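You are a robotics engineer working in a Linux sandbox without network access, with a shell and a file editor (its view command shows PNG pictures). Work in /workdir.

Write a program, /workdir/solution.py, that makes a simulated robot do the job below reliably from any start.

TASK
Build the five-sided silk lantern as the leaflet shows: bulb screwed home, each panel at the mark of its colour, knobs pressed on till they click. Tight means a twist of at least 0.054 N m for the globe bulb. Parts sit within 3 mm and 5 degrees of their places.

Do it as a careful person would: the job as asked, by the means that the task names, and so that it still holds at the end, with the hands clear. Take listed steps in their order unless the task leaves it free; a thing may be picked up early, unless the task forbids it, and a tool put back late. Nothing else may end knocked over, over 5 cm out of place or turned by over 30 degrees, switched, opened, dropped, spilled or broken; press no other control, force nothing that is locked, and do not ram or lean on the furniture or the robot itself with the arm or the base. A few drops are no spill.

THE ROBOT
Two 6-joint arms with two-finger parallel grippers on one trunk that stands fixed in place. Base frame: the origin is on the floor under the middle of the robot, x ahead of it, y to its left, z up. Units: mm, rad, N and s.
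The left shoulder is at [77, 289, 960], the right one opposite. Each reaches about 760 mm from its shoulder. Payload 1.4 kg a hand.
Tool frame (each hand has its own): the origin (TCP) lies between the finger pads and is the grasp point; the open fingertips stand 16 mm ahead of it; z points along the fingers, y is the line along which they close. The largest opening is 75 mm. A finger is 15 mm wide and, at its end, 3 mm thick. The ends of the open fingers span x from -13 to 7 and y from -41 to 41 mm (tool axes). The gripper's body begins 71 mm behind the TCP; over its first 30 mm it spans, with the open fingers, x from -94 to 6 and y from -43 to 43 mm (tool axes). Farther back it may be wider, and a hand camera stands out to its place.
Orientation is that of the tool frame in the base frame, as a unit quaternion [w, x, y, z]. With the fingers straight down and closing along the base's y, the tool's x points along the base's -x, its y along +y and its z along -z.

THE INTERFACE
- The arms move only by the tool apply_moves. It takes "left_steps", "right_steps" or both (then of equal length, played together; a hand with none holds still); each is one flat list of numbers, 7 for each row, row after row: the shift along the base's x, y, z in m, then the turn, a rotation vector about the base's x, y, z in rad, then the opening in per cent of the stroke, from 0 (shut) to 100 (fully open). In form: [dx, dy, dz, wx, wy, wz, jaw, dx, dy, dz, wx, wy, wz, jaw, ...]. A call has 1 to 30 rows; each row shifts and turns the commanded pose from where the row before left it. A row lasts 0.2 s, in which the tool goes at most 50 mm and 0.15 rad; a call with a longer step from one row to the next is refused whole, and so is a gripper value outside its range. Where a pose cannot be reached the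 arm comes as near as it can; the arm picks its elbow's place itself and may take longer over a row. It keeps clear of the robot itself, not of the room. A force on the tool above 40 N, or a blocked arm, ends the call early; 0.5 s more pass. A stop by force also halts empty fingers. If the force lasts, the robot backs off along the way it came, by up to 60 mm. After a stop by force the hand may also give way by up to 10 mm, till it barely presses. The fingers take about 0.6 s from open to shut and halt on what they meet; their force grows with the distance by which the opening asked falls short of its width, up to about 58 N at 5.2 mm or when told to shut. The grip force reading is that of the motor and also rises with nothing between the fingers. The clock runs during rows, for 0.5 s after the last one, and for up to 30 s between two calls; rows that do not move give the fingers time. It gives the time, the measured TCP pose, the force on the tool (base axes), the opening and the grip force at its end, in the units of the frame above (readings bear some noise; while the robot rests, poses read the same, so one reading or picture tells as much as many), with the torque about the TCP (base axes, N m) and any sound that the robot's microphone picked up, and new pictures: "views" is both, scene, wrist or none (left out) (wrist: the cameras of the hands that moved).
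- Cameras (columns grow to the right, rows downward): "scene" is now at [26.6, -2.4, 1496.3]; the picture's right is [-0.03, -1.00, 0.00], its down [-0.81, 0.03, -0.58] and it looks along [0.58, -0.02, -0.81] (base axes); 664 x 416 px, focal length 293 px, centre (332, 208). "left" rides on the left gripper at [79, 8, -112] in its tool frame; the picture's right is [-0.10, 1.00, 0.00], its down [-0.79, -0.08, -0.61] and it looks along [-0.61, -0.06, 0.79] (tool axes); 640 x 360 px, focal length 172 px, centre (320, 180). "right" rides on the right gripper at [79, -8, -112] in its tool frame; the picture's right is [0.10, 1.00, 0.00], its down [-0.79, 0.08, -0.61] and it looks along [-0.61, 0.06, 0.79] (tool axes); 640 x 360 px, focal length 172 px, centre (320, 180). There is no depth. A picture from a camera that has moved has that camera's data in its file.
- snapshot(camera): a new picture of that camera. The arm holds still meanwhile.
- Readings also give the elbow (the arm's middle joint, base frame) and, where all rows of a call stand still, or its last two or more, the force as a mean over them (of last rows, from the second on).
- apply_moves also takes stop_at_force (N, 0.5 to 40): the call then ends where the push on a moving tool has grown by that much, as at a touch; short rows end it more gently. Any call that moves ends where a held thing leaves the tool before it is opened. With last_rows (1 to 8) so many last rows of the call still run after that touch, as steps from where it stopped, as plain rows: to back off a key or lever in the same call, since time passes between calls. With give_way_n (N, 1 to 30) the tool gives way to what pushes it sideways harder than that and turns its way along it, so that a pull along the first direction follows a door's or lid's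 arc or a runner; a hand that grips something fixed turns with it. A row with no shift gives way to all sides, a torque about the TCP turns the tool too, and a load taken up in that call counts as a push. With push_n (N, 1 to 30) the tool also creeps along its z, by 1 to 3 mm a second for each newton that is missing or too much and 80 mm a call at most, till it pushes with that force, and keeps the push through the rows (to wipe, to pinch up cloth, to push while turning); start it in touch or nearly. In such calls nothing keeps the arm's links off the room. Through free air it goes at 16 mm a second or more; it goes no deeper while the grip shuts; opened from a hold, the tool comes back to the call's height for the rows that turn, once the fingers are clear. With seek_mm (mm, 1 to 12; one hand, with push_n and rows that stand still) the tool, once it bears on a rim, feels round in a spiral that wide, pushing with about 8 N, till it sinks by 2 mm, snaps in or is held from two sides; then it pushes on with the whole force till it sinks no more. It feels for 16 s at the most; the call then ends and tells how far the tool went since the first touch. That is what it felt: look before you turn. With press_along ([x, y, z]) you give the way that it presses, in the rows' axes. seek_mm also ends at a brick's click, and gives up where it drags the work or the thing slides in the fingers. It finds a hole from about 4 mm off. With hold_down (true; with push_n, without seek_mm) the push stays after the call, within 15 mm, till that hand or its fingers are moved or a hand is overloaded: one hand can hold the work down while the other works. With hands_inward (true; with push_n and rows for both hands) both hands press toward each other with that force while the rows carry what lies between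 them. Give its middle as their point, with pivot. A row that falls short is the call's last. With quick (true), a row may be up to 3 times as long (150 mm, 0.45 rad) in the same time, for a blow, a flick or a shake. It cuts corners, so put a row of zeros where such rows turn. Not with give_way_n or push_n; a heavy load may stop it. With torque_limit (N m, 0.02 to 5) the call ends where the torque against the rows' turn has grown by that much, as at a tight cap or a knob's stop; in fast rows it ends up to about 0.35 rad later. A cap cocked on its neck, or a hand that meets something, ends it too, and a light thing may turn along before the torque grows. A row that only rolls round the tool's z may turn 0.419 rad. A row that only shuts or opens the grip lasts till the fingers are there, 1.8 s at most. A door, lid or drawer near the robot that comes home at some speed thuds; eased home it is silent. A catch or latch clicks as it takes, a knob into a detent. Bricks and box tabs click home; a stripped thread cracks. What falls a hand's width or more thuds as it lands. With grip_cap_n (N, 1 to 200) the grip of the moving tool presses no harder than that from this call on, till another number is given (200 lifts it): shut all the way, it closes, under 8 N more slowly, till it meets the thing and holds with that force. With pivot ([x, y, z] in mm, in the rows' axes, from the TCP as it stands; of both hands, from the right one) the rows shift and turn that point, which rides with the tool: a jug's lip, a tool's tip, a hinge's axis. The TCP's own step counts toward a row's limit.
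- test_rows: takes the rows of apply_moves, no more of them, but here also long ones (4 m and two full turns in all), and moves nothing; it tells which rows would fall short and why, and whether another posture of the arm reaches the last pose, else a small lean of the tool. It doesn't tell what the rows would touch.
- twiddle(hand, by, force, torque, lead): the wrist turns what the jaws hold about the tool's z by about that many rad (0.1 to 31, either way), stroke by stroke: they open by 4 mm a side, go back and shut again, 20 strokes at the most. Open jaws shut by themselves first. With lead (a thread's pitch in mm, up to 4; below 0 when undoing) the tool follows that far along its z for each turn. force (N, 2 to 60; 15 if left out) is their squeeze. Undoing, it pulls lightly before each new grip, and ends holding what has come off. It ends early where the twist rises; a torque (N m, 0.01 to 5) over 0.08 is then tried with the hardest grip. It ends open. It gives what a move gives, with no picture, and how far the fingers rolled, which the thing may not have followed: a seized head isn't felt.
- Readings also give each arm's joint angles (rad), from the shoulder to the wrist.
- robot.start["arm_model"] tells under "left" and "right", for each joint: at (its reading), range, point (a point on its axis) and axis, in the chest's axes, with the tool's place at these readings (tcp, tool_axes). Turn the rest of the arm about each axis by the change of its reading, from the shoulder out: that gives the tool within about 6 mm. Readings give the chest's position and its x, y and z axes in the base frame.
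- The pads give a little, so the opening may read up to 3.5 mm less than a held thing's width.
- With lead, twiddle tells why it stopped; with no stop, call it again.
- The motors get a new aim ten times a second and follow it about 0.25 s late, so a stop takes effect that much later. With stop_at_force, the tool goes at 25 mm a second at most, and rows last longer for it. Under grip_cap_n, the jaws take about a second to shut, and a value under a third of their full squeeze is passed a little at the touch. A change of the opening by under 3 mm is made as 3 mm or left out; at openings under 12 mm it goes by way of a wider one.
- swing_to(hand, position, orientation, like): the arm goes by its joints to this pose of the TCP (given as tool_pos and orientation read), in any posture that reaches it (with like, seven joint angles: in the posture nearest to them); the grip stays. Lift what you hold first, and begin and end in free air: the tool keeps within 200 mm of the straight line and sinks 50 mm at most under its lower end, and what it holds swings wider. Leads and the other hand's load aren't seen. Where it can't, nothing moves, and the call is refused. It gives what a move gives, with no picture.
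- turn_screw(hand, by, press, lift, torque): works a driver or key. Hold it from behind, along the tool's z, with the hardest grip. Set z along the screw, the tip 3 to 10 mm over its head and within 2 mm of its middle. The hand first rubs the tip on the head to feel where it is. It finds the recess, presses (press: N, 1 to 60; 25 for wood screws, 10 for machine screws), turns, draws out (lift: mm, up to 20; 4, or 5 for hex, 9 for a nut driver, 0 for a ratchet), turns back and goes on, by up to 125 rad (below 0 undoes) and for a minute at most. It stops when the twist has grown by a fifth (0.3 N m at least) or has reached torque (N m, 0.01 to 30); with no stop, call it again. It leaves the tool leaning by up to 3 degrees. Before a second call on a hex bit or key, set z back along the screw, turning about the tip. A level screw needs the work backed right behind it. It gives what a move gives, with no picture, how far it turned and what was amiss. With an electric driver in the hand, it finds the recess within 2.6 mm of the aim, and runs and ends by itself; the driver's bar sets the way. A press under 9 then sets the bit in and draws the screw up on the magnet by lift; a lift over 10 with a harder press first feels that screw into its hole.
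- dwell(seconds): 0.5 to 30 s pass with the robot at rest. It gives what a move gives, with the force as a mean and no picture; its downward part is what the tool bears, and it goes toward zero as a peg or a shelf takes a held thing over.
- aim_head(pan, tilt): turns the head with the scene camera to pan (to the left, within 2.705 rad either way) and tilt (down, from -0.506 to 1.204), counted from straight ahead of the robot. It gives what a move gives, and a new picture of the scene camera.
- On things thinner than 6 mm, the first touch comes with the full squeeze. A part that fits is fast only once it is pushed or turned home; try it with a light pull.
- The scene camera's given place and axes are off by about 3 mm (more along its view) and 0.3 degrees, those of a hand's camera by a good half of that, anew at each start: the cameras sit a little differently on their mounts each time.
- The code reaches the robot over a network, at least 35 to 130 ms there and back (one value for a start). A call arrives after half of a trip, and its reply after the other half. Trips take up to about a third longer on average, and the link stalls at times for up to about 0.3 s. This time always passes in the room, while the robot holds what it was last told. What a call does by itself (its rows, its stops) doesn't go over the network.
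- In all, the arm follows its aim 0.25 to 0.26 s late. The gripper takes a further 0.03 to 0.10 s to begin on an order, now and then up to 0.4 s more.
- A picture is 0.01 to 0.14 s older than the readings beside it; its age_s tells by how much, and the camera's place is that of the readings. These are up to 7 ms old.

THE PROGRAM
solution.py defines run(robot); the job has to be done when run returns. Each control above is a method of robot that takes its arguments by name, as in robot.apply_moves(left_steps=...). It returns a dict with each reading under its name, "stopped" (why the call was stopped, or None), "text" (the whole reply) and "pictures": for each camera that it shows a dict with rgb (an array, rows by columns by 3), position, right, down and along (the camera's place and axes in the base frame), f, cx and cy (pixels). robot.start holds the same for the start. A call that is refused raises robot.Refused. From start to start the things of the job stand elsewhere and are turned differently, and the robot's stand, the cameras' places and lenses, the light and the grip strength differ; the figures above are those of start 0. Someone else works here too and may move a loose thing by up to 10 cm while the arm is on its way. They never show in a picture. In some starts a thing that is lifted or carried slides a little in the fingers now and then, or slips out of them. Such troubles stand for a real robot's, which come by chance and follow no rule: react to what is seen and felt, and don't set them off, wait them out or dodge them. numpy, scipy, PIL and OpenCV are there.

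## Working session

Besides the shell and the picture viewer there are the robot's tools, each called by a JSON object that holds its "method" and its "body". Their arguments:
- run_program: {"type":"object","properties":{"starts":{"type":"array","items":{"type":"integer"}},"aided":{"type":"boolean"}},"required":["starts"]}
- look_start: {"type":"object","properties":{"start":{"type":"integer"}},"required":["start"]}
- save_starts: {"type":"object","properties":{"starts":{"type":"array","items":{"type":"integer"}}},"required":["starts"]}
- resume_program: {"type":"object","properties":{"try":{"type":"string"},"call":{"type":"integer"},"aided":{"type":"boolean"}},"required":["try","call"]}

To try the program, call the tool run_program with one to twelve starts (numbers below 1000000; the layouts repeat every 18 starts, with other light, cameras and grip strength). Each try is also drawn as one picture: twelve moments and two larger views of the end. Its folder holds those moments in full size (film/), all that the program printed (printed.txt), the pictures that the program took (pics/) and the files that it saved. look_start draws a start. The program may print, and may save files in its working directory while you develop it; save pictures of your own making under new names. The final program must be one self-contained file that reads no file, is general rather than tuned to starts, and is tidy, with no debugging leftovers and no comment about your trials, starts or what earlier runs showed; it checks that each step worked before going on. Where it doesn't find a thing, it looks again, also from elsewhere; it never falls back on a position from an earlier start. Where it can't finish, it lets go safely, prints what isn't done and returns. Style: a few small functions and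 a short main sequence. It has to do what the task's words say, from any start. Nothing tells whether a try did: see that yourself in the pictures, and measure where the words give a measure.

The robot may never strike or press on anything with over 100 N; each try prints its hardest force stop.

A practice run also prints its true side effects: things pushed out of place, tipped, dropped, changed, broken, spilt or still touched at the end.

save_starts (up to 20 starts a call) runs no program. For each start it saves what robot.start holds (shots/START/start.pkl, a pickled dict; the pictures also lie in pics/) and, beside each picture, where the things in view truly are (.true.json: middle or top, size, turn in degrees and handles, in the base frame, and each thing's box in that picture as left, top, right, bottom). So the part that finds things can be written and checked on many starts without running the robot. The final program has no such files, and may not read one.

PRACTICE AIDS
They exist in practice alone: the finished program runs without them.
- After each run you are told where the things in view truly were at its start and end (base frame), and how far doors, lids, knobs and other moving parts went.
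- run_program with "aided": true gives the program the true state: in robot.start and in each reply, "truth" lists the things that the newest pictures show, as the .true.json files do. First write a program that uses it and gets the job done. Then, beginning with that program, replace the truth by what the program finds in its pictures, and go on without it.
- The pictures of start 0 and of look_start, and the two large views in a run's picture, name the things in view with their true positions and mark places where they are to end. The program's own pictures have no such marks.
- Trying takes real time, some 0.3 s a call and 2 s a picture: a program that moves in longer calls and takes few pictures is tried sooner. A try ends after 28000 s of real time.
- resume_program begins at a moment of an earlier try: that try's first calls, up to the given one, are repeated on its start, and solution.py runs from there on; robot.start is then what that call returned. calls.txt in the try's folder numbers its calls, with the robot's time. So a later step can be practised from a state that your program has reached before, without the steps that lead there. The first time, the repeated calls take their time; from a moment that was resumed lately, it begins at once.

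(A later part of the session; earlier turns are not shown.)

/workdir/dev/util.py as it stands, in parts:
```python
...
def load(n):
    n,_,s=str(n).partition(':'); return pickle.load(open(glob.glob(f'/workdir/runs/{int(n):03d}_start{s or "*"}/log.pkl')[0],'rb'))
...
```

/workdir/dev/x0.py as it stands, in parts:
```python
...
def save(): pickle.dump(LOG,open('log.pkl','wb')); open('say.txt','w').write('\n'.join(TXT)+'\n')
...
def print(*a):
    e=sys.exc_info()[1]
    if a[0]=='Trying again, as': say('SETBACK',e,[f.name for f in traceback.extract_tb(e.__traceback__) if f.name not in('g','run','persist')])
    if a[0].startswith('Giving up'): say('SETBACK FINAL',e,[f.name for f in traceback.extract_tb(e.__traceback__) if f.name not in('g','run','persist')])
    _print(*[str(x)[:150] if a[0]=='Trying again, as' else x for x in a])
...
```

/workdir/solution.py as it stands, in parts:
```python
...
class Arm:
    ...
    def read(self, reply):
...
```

View /workdir/tmp/chk/sheet068.png

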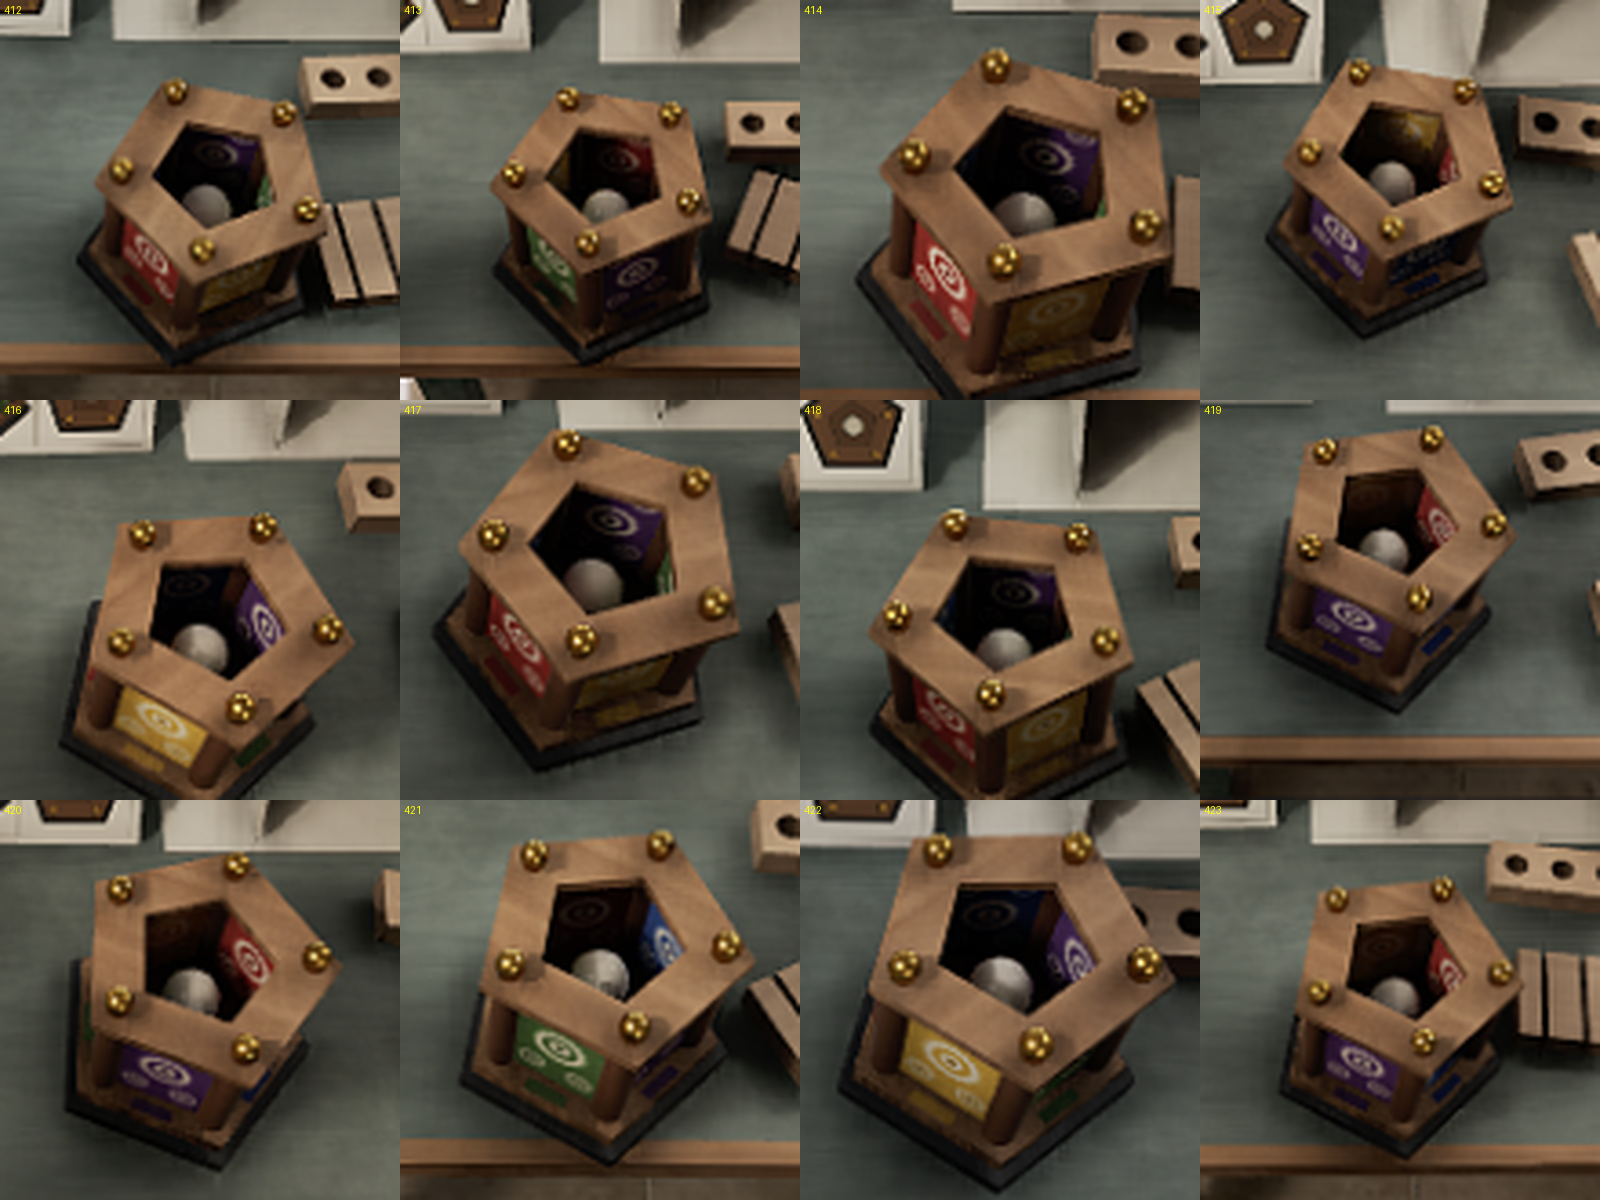

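```bash
cd /workdir; ls runs/068_start412/pics | grep png | sed 's/.png//' | tr '\n' ' '; echo; echo; ls runs/068_start420/pics | grep png | sed 's/.png//' | tr '\n' ' '; echo; grep -n "Trying again" -B14 -A14 solution.py | head -80; cat runs/068_start412/pics/046_left.json
```

```text
000_left 000_right 000_scene 006_scene 009_left 013_right 015_right 018_right 021_right 026_right 029_right 031_right 036_right 040_left 043_left 046_left 055_left 059_left 060_right 066_left 067_right 085_left 086_right 090_left 095_right 172_right 175_right 178_right 182_right 184_right 189_right 199_right 202_right 205_right 209_right 211_right 215_right 227_right 230_right 233_right 238_right 240_right 243_right 258_right 260_right 264_right 268_right 270_right 274_right 286_right 288_right 290_right 295_right 298_right 301_right 311_right 313_right 317_right 320_right 326_right 329_right 340_right 358_right 360_right 363_right 365_right 371_right 380_right 381_left 384_right 385_left 404_right 407_right 409_right 411_right 417_right 422_right 439_right 441_right 445_right 447_right 452_right 455_right 468_right 470_right 474_right 476_right 482_right 488_right 500_right 517_right 520_left 523_left 529_left 536_left 539_left 544_left 546_left 549_left 565_left 567_left 570_left 576_left 582_left 584_left 587_left 600_left 617_left 619_left 635_left 638_left 647_left 653_left 655_left 659_left 680_left 682_left 688_left 693_left 695_left 699_left 721_right 724_right 729_right 733_right 735_right 739_right 755_right 758_right 767_right 775_right 777_right 780_right 

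000_left 000_right 000_scene 006_scene 009_left 013_right 016_right 019_right 022_right 027_right 032_right 036_left 039_left 042_left 051_left 055_left 056_right 059_left 060_right 077_left 078_right 081_left 086_right 168_right 170_right 174_right 179_right 181_right 185_right 197_right 199_right 202_right 208_right 210_right 212_right 228_right 230_right 233_right 238_right 240_right 243_right 259_right 261_right 265_right 270_right 272_right 275_right 286_right 288_right 290_right 295_right 298_right 301_right 311_right 313_right 315_right 318_right 325_right 329_right 347_right 349_right 352_right 354_right 361_right 364_right 380_right 382_right 384_right 386_right 391_right 394_right 407_right 427_right 429_right 432_right 434_right 440_right 446_right 465_right 467_right 470_right 473_right 480_right 486_right 487_left 491_right 492_left 506_right 509_right 514_right 518_right 520_right 523_right 537_right 540_left 544_left 551_left 557_left 560_left 564_left 584_right 586_right 596_right 603_right 606_right 617_right 623_right 625_right 630_right 642_right 646_right 656_right 660_right 663_right 665_right 678_right 681_right 691_right 699_right 702_right 705_right 722_left 725_left 734_left 739_left 742_left 748_left 
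1939-def persist(room, step):
1940-    """Do a step; after a setback, back off, find anew what was astray and try again."""
1941-    astray = None
1942-    for setbacks in range(TRIES):
1943-        room.setbacks = setbacks
1944-        try:
1945-            if setbacks:
1946-                back_off(room)
1947-            if astray:
1948-                find_again(room, astray)
1949-            return step(room)
1950-        except (Setback, ValueError) as trouble:
1951-            if setbacks == TRIES - 1:
1952-                raise Setback(str(trouble))
1953:            print("Trying again, as", trouble)
1954-            astray = getattr(trouble, "astray", None)
1955-
1956-
1957-def stand_down(room):
1958-    """Set down what the hands still hold, and take them clear."""
1959-    back_off(room)
1960-    for arm in room.arms:
1961-        if arm.held:
1962-            part, arm.planned_hold = arm.held, arm.hold
1963-            put(room, arm, None, part.origin[0], part.kind.lift)
1964-            let_go(arm, part.kind)
1965-        room.park(arm)
1966-
1967-
{"position": [432.2, 250.6, 861.2], "right": [-0.4651, 0.853, 0.237], "down": [0.4888, 0.0242, 0.872], "along": [0.7381, 0.5214, -0.4282], "f": 171.9, "cx": 320.0, "cy": 180.0, "age_s": 0.094}
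```

```bash
cd /workdir; python - <<'E'
import glob,json,numpy as np
for s in (412,420):
    print('==',s)
    t={int(l.split()[0]):l.split()[1] for l in open(f'runs/068_start{s}/calls.txt') if l.split()[0].isdigit()}
    out=[]
    for f in sorted(glob.glob(f'runs/068_start{s}/pics/*.json')):
        n=f.split('/')[-1][:-5]; c=json.load(open(f))
        if 'scene' in n: out.append(n); continue
        out.append(n.replace('_left','L').replace('_right','R')+str(np.round(c['position']).astype(int).tolist()).replace(' ',''))
    print(' '.join(out))
E
```

```text
== 412
000L[222,154,1078] 000R[179,-480,1081] 000_scene 006_scene 009L[288,-30,1000] 013R[287,-8,996] 015R[318,-406,1022] 018R[355,24,955] 021R[354,25,941] 026R[300,-56,905] 029R[293,-70,905] 031R[286,-78,904] 036R[284,-81,957] 040L[558,372,935] 043L[425,243,871] 046L[432,251,861] 055L[442,264,874] 059L[347,-67,1007] 060R[432,-293,948] 066L[346,-68,990] 067R[432,-292,948] 085L[345,-66,976] 086R[434,-292,948] 090L[360,-35,1012] 095R[305,-148,998] 172R[296,-130,997] 175R[582,-315,1033] 178R[589,-319,1011] 182R[590,-319,1021] 184R[367,-23,1021] 189R[371,-22,1005] 199R[371,-20,1033] 202R[474,-412,985] 205R[486,-404,976] 209R[491,-390,978] 211R[258,26,985] 215R[269,21,973] 227R[247,33,1001] 230R[485,-234,987] 233R[486,-226,963] 238R[492,-241,969] 240R[371,-261,995] 243R[373,-262,975] 258R[366,-276,1008] 260R[418,-389,986] 264R[425,-382,967] 268R[437,-383,977] 270R[186,-54,991] 274R[191,-58,968] 286R[173,-50,1004] 288R[416,-445,986] 290R[427,-439,973] 295R[442,-439,976] 298R[276,-266,991] 301R[278,-264,970] 311R[268,-280,1003] 313R[252,-258,1007] 317R[253,-267,985] 320R[259,-266,968] 326R[365,-220,1101] 329R[364,-226,1083] 340R[364,-226,1087] 358R[365,-235,1024] 360R[222,-298,967] 363R[222,-288,946] 365R[230,-286,930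] 371R[286,6,1060] 380R[292,5,1059] 381L[527,136,965] 384R[298,2,1052] 385L[527,136,965] 404R[276,15,983] 407R[266,-326,1015] 409R[264,-335,988] 411R[266,-339,971] 417R[267,-176,1094] 422R[268,-179,1072] 439R[255,-179,1010] 441R[270,-365,1011] 445R[264,-372,986] 447R[269,-375,971] 452R[249,-126,1095] 455R[255,-135,1077] 468R[246,-140,1016] 470R[249,-406,993] 474R[246,-393,966] 476R[251,-394,953] 482R[405,-235,1078] 488R[403,-240,1060] 500R[405,-239,1060] 517R[399,-258,995] 520L[348,197,888] 523L[362,202,872] 529L[371,207,872] 536L[469,33,886] 539L[470,42,874] 544L[476,53,873] 546L[276,-17,1038] 549L[282,-16,1008] 565L[275,1,1034] 567L[286,304,915] 570L[284,302,892] 576L[292,302,858] 582L[294,302,899] 584L[300,42,1054] 587L[304,44,1029] 600L[302,45,1027] 617L[301,45,1055] 619L[301,44,1029] 635L[301,352,912] 638L[303,352,892] 647L[305,346,855] 653L[305,344,896] 655L[255,0,1047] 659L[260,4,1028] 680L[356,345,865] 682L[361,337,847] 688L[367,317,815] 693L[367,314,854] 695L[352,10,1010] 699L[355,19,987] 721R[437,129,931] 724R[442,123,909] 729R[441,126,882] 733R[440,125,915] 735R[375,-228,1080] 739R[379,-231,1044] 755R[396,136,925] 758R[400,136,910] 767R[398,135,881] 775R[399,138,918] 777R[462,-223,1073] 780R[462,-223,1049]
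== 420
000L[192,0,1081] 000R[109,-527,1116] 000_scene 006_scene 009L[377,15,975] 013R[339,-204,1012] 016R[235,-512,1013] 019R[356,-191,958] 022R[356,-198,943] 027R[348,-202,906] 032R[349,-200,961] 036L[266,295,944] 039L[303,218,944] 042L[292,226,929] 051L[277,240,952] 055L[300,9,915] 056R[238,-313,946] 059L[297,10,885] 060R[238,-313,946] 077L[296,8,875] 078R[237,-313,945] 081L[290,44,915] 086R[264,-176,996] 168R[254,-158,997] 170R[458,-417,1024] 174R[460,-419,1007] 179R[459,-417,1020] 181R[296,-41,1027] 185R[295,-40,1006] 197R[296,-39,1039] 199R[440,-280,1009] 202R[439,-279,988] 208R[438,-287,998] 210R[364,-248,1010] 212R[365,-249,988] 228R[361,-259,1020] 230R[394,-540,1011] 233R[398,-529,994] 238R[400,-524,1001] 240R[192,-93,1007] 243R[195,-94,987] 259R[183,-98,1021] 261R[426,-380,1009] 265R[428,-370,990] 270R[424,-379,999] 272R[219,-202,1012] 275R[222,-200,988] 286R[213,-200,1023] 288R[310,-524,1001] 290R[315,-518,990] 295R[317,-520,997] 298R[161,-175,1002] 301R[164,-173,985] 311R[150,-179,1020] 313R[188,-362,1002] 315R[189,-373,982] 318R[193,-369,968] 325R[418,-206,1099] 329R[420,-212,1076] 347R[420,-220,1014] 349R[188,-398,1009] 352R[189,-400,984] 354R[193,-387,972] 361R[198,-109,1097] 364R[199,-106,1075] 380R[189,-104,1017] 382R[187,-437,1007] 384R[182,-443,985] 386R[186,-447,969] 391R[218,-66,1095] 394R[222,-71,1077] 407R[220,-68,1077] 427R[208,-66,1018] 429R[181,-473,1008] 432R[177,-481,982] 434R[181,-481,968] 440R[270,-237,1096] 446R[272,-241,1073] 465R[264,-245,1011] 467R[171,-512,1010] 470R[179,-498,988] 473R[180,-499,969] 480R[243,-201,1095] 486R[243,-203,1090] 487L[130,72,956] 491R[239,-202,1073] 492L[130,73,956] 506R[240,-208,1011] 509R[305,79,917] 514R[306,83,913] 518R[303,83,903] 520R[213,-129,1063] 523R[217,-130,1036] 537R[217,-129,1068] 540L[218,332,939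] 544L[215,332,919] 551L[214,335,886] 557L[215,337,921] 560L[351,-57,1069] 564L[357,-50,1046] 584R[212,239,929] 586R[224,236,916] 596R[222,239,883] 603R[246,214,942] 606R[237,218,925] 617R[233,223,892] 623R[234,223,931] 625R[351,-239,1089] 630R[357,-241,1058] 642R[182,139,943] 646R[173,138,927] 656R[160,145,898] 660R[159,144,933] 663R[234,-116,1096] 665R[235,-117,1062] 678R[222,-2,922] 681R[227,-3,908] 691R[226,-3,871] 699R[223,-4,912] 702R[361,-77,1072] 705R[360,-80,1044] 722L[210,34,945] 725L[207,29,927] 734L[198,22,899] 739L[195,21,936] 742L[413,-68,1082] 748L[416,-71,1067]
```

```bash
cd /workdir; python - <<'E'
from PIL import Image,ImageDraw
ns=['582_left','587_left','600_left','617_left','619_left','635_left']
out=Image.new('RGB',(1280,1080))
for i,n in enumerate(ns):
    im=Image.open(f'runs/068_start412/pics/{n}.png').convert('RGB'); ImageDraw.Draw(im).text((4,4),n,fill='yellow'); out.paste(im,(i%2*640,i//2*360))
out.save('tmp/chk/drop412.png')
E
awk '$1>=540 && $1<=600' runs/068_start412/calls.txt | tr '\n' ';'
```

```text
540 896.5 s apply_moves;541 898.2 s apply_moves;542 898.3 s snapshot;543 900.8 s apply_moves;544 901.8 s apply_moves;545 902.7 s apply_moves;546 903.7 s apply_moves;547 904.7 s apply_moves;548 906.0 s apply_moves;549 907.4 s apply_moves;550 908.8 s apply_moves;551 910.2 s apply_moves;552 911.5 s apply_moves;553 912.5 s apply_moves;554 912.6 s snapshot;555 915.0 s apply_moves;556 916.0 s apply_moves;557 917.0 s apply_moves;558 917.9 s apply_moves;559 918.9 s apply_moves;560 919.9 s apply_moves;561 920.8 s apply_moves;562 922.2 s apply_moves;563 923.6 s apply_moves;564 924.9 s apply_moves;565 926.3 s apply_moves;566 927.7 s apply_moves;567 929.0 s apply_moves;568 930.4 s apply_moves;569 931.4 s apply_moves;570 932.8 s apply_moves;571 932.8 s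 snapshot;572 936.1 s apply_moves;573 936.2 s snapshot;574 938.7 s apply_moves;575 940.1 s apply_moves;576 941.5 s apply_moves;577 942.8 s apply_moves;578 944.2 s apply_moves;579 945.6 s apply_moves;580 946.9 s apply_moves;581 948.7 s apply_moves;582 950.5 s apply_moves;583 952.3 s apply_moves;584 954.0 s apply_moves;585 955.6 s apply_moves;586 957.4 s apply_moves;587 960.4 s apply_moves;588 960.5 s snapshot;589 961.7 s apply_moves;590 962.7 s apply_moves;591 962.8 s snapshot;592 965.0 s apply_moves;593 966.0 s apply_moves;594 966.9 s apply_moves;595 967.9 s apply_moves;596 968.9 s apply_moves;597 970.2 s apply_moves;598 971.6 s apply_moves;599 973.0 s apply_moves;600 973.1 s snapshot;
```

View /workdir/tmp/chk/drop412.png

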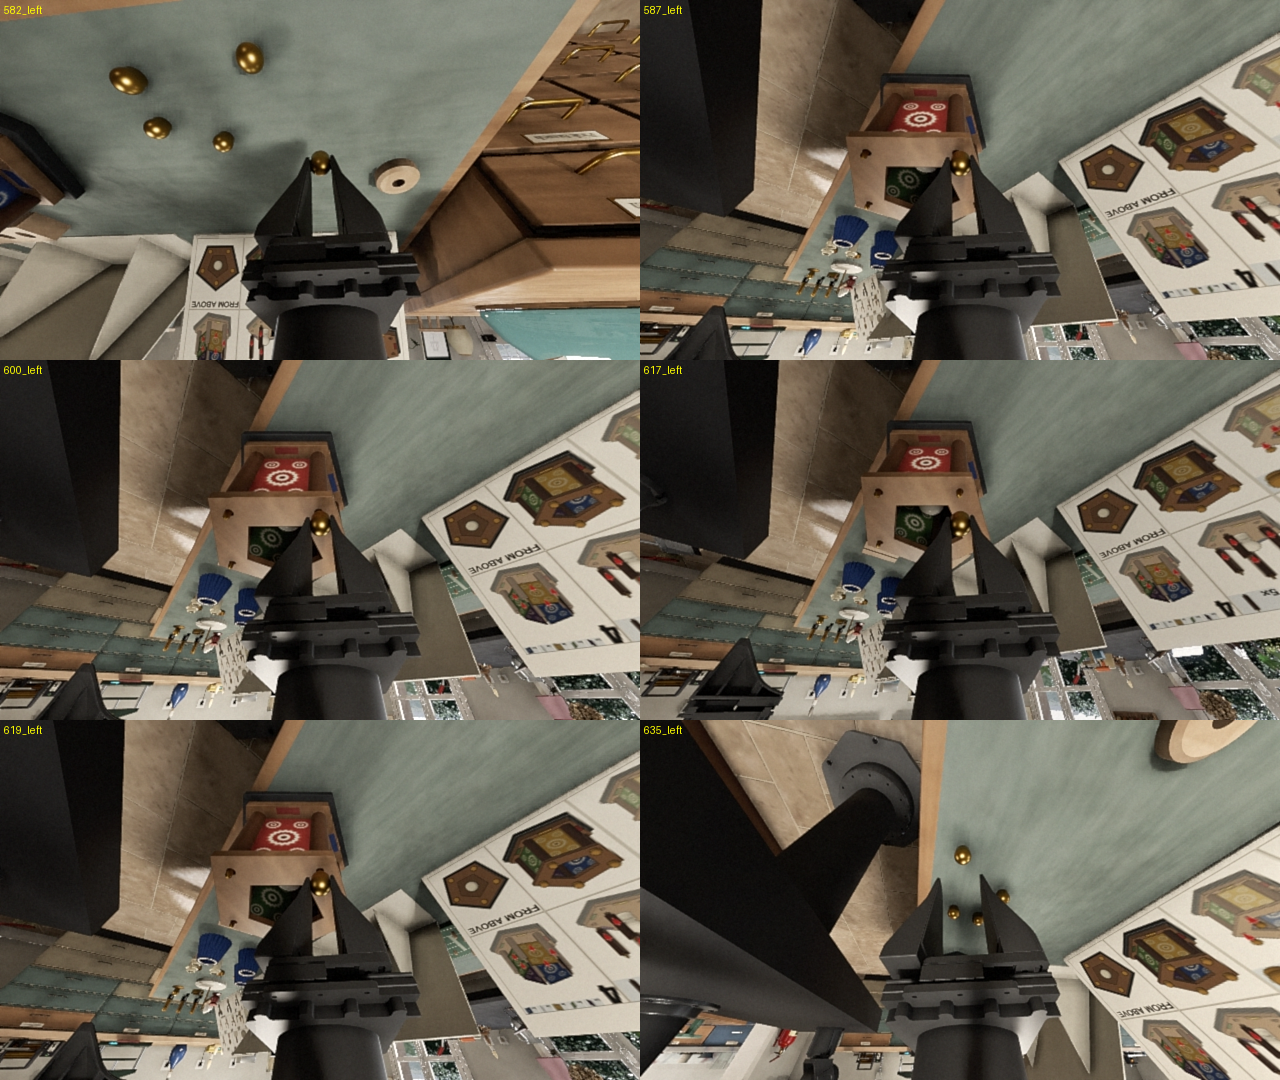

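```bash
cd /workdir; python - <<'E'
from PIL import Image,ImageDraw
ns=['520_left','529_left','536_left','544_left']
out=Image.new('RGB',(1280,720))
for i,n in enumerate(ns):
    im=Image.open(f'runs/068_start412/pics/{n}.png').convert('RGB'); ImageDraw.Draw(im).text((4,4),n,fill='yellow'); out.paste(im,(i%2*640,i//2*360))
out.save('tmp/chk/drop412b.png')
E
python -c "import ast;ast.parse(open('/workdir/solution.py').read())"; grep -n "open(\|pickle\|truth\|imwrite\|\.save(" solution.py
```

```text
(no output)
```

View /workdir/tmp/chk/drop412b.png

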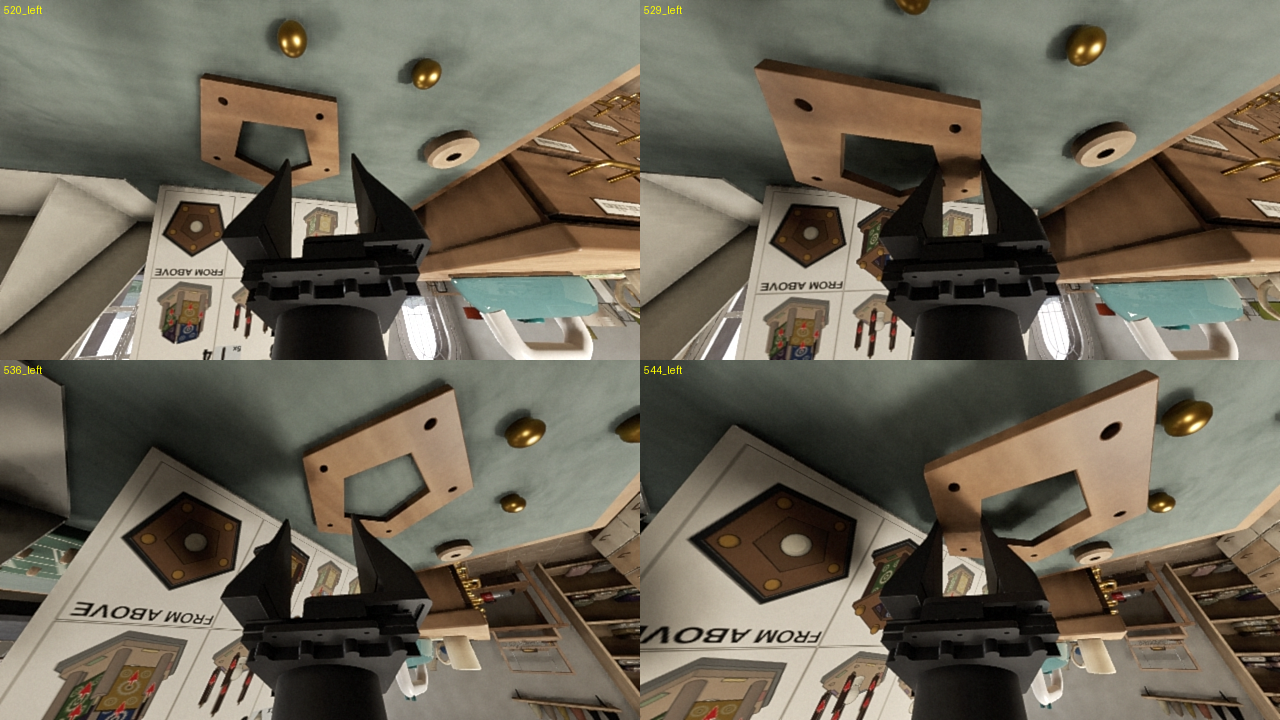

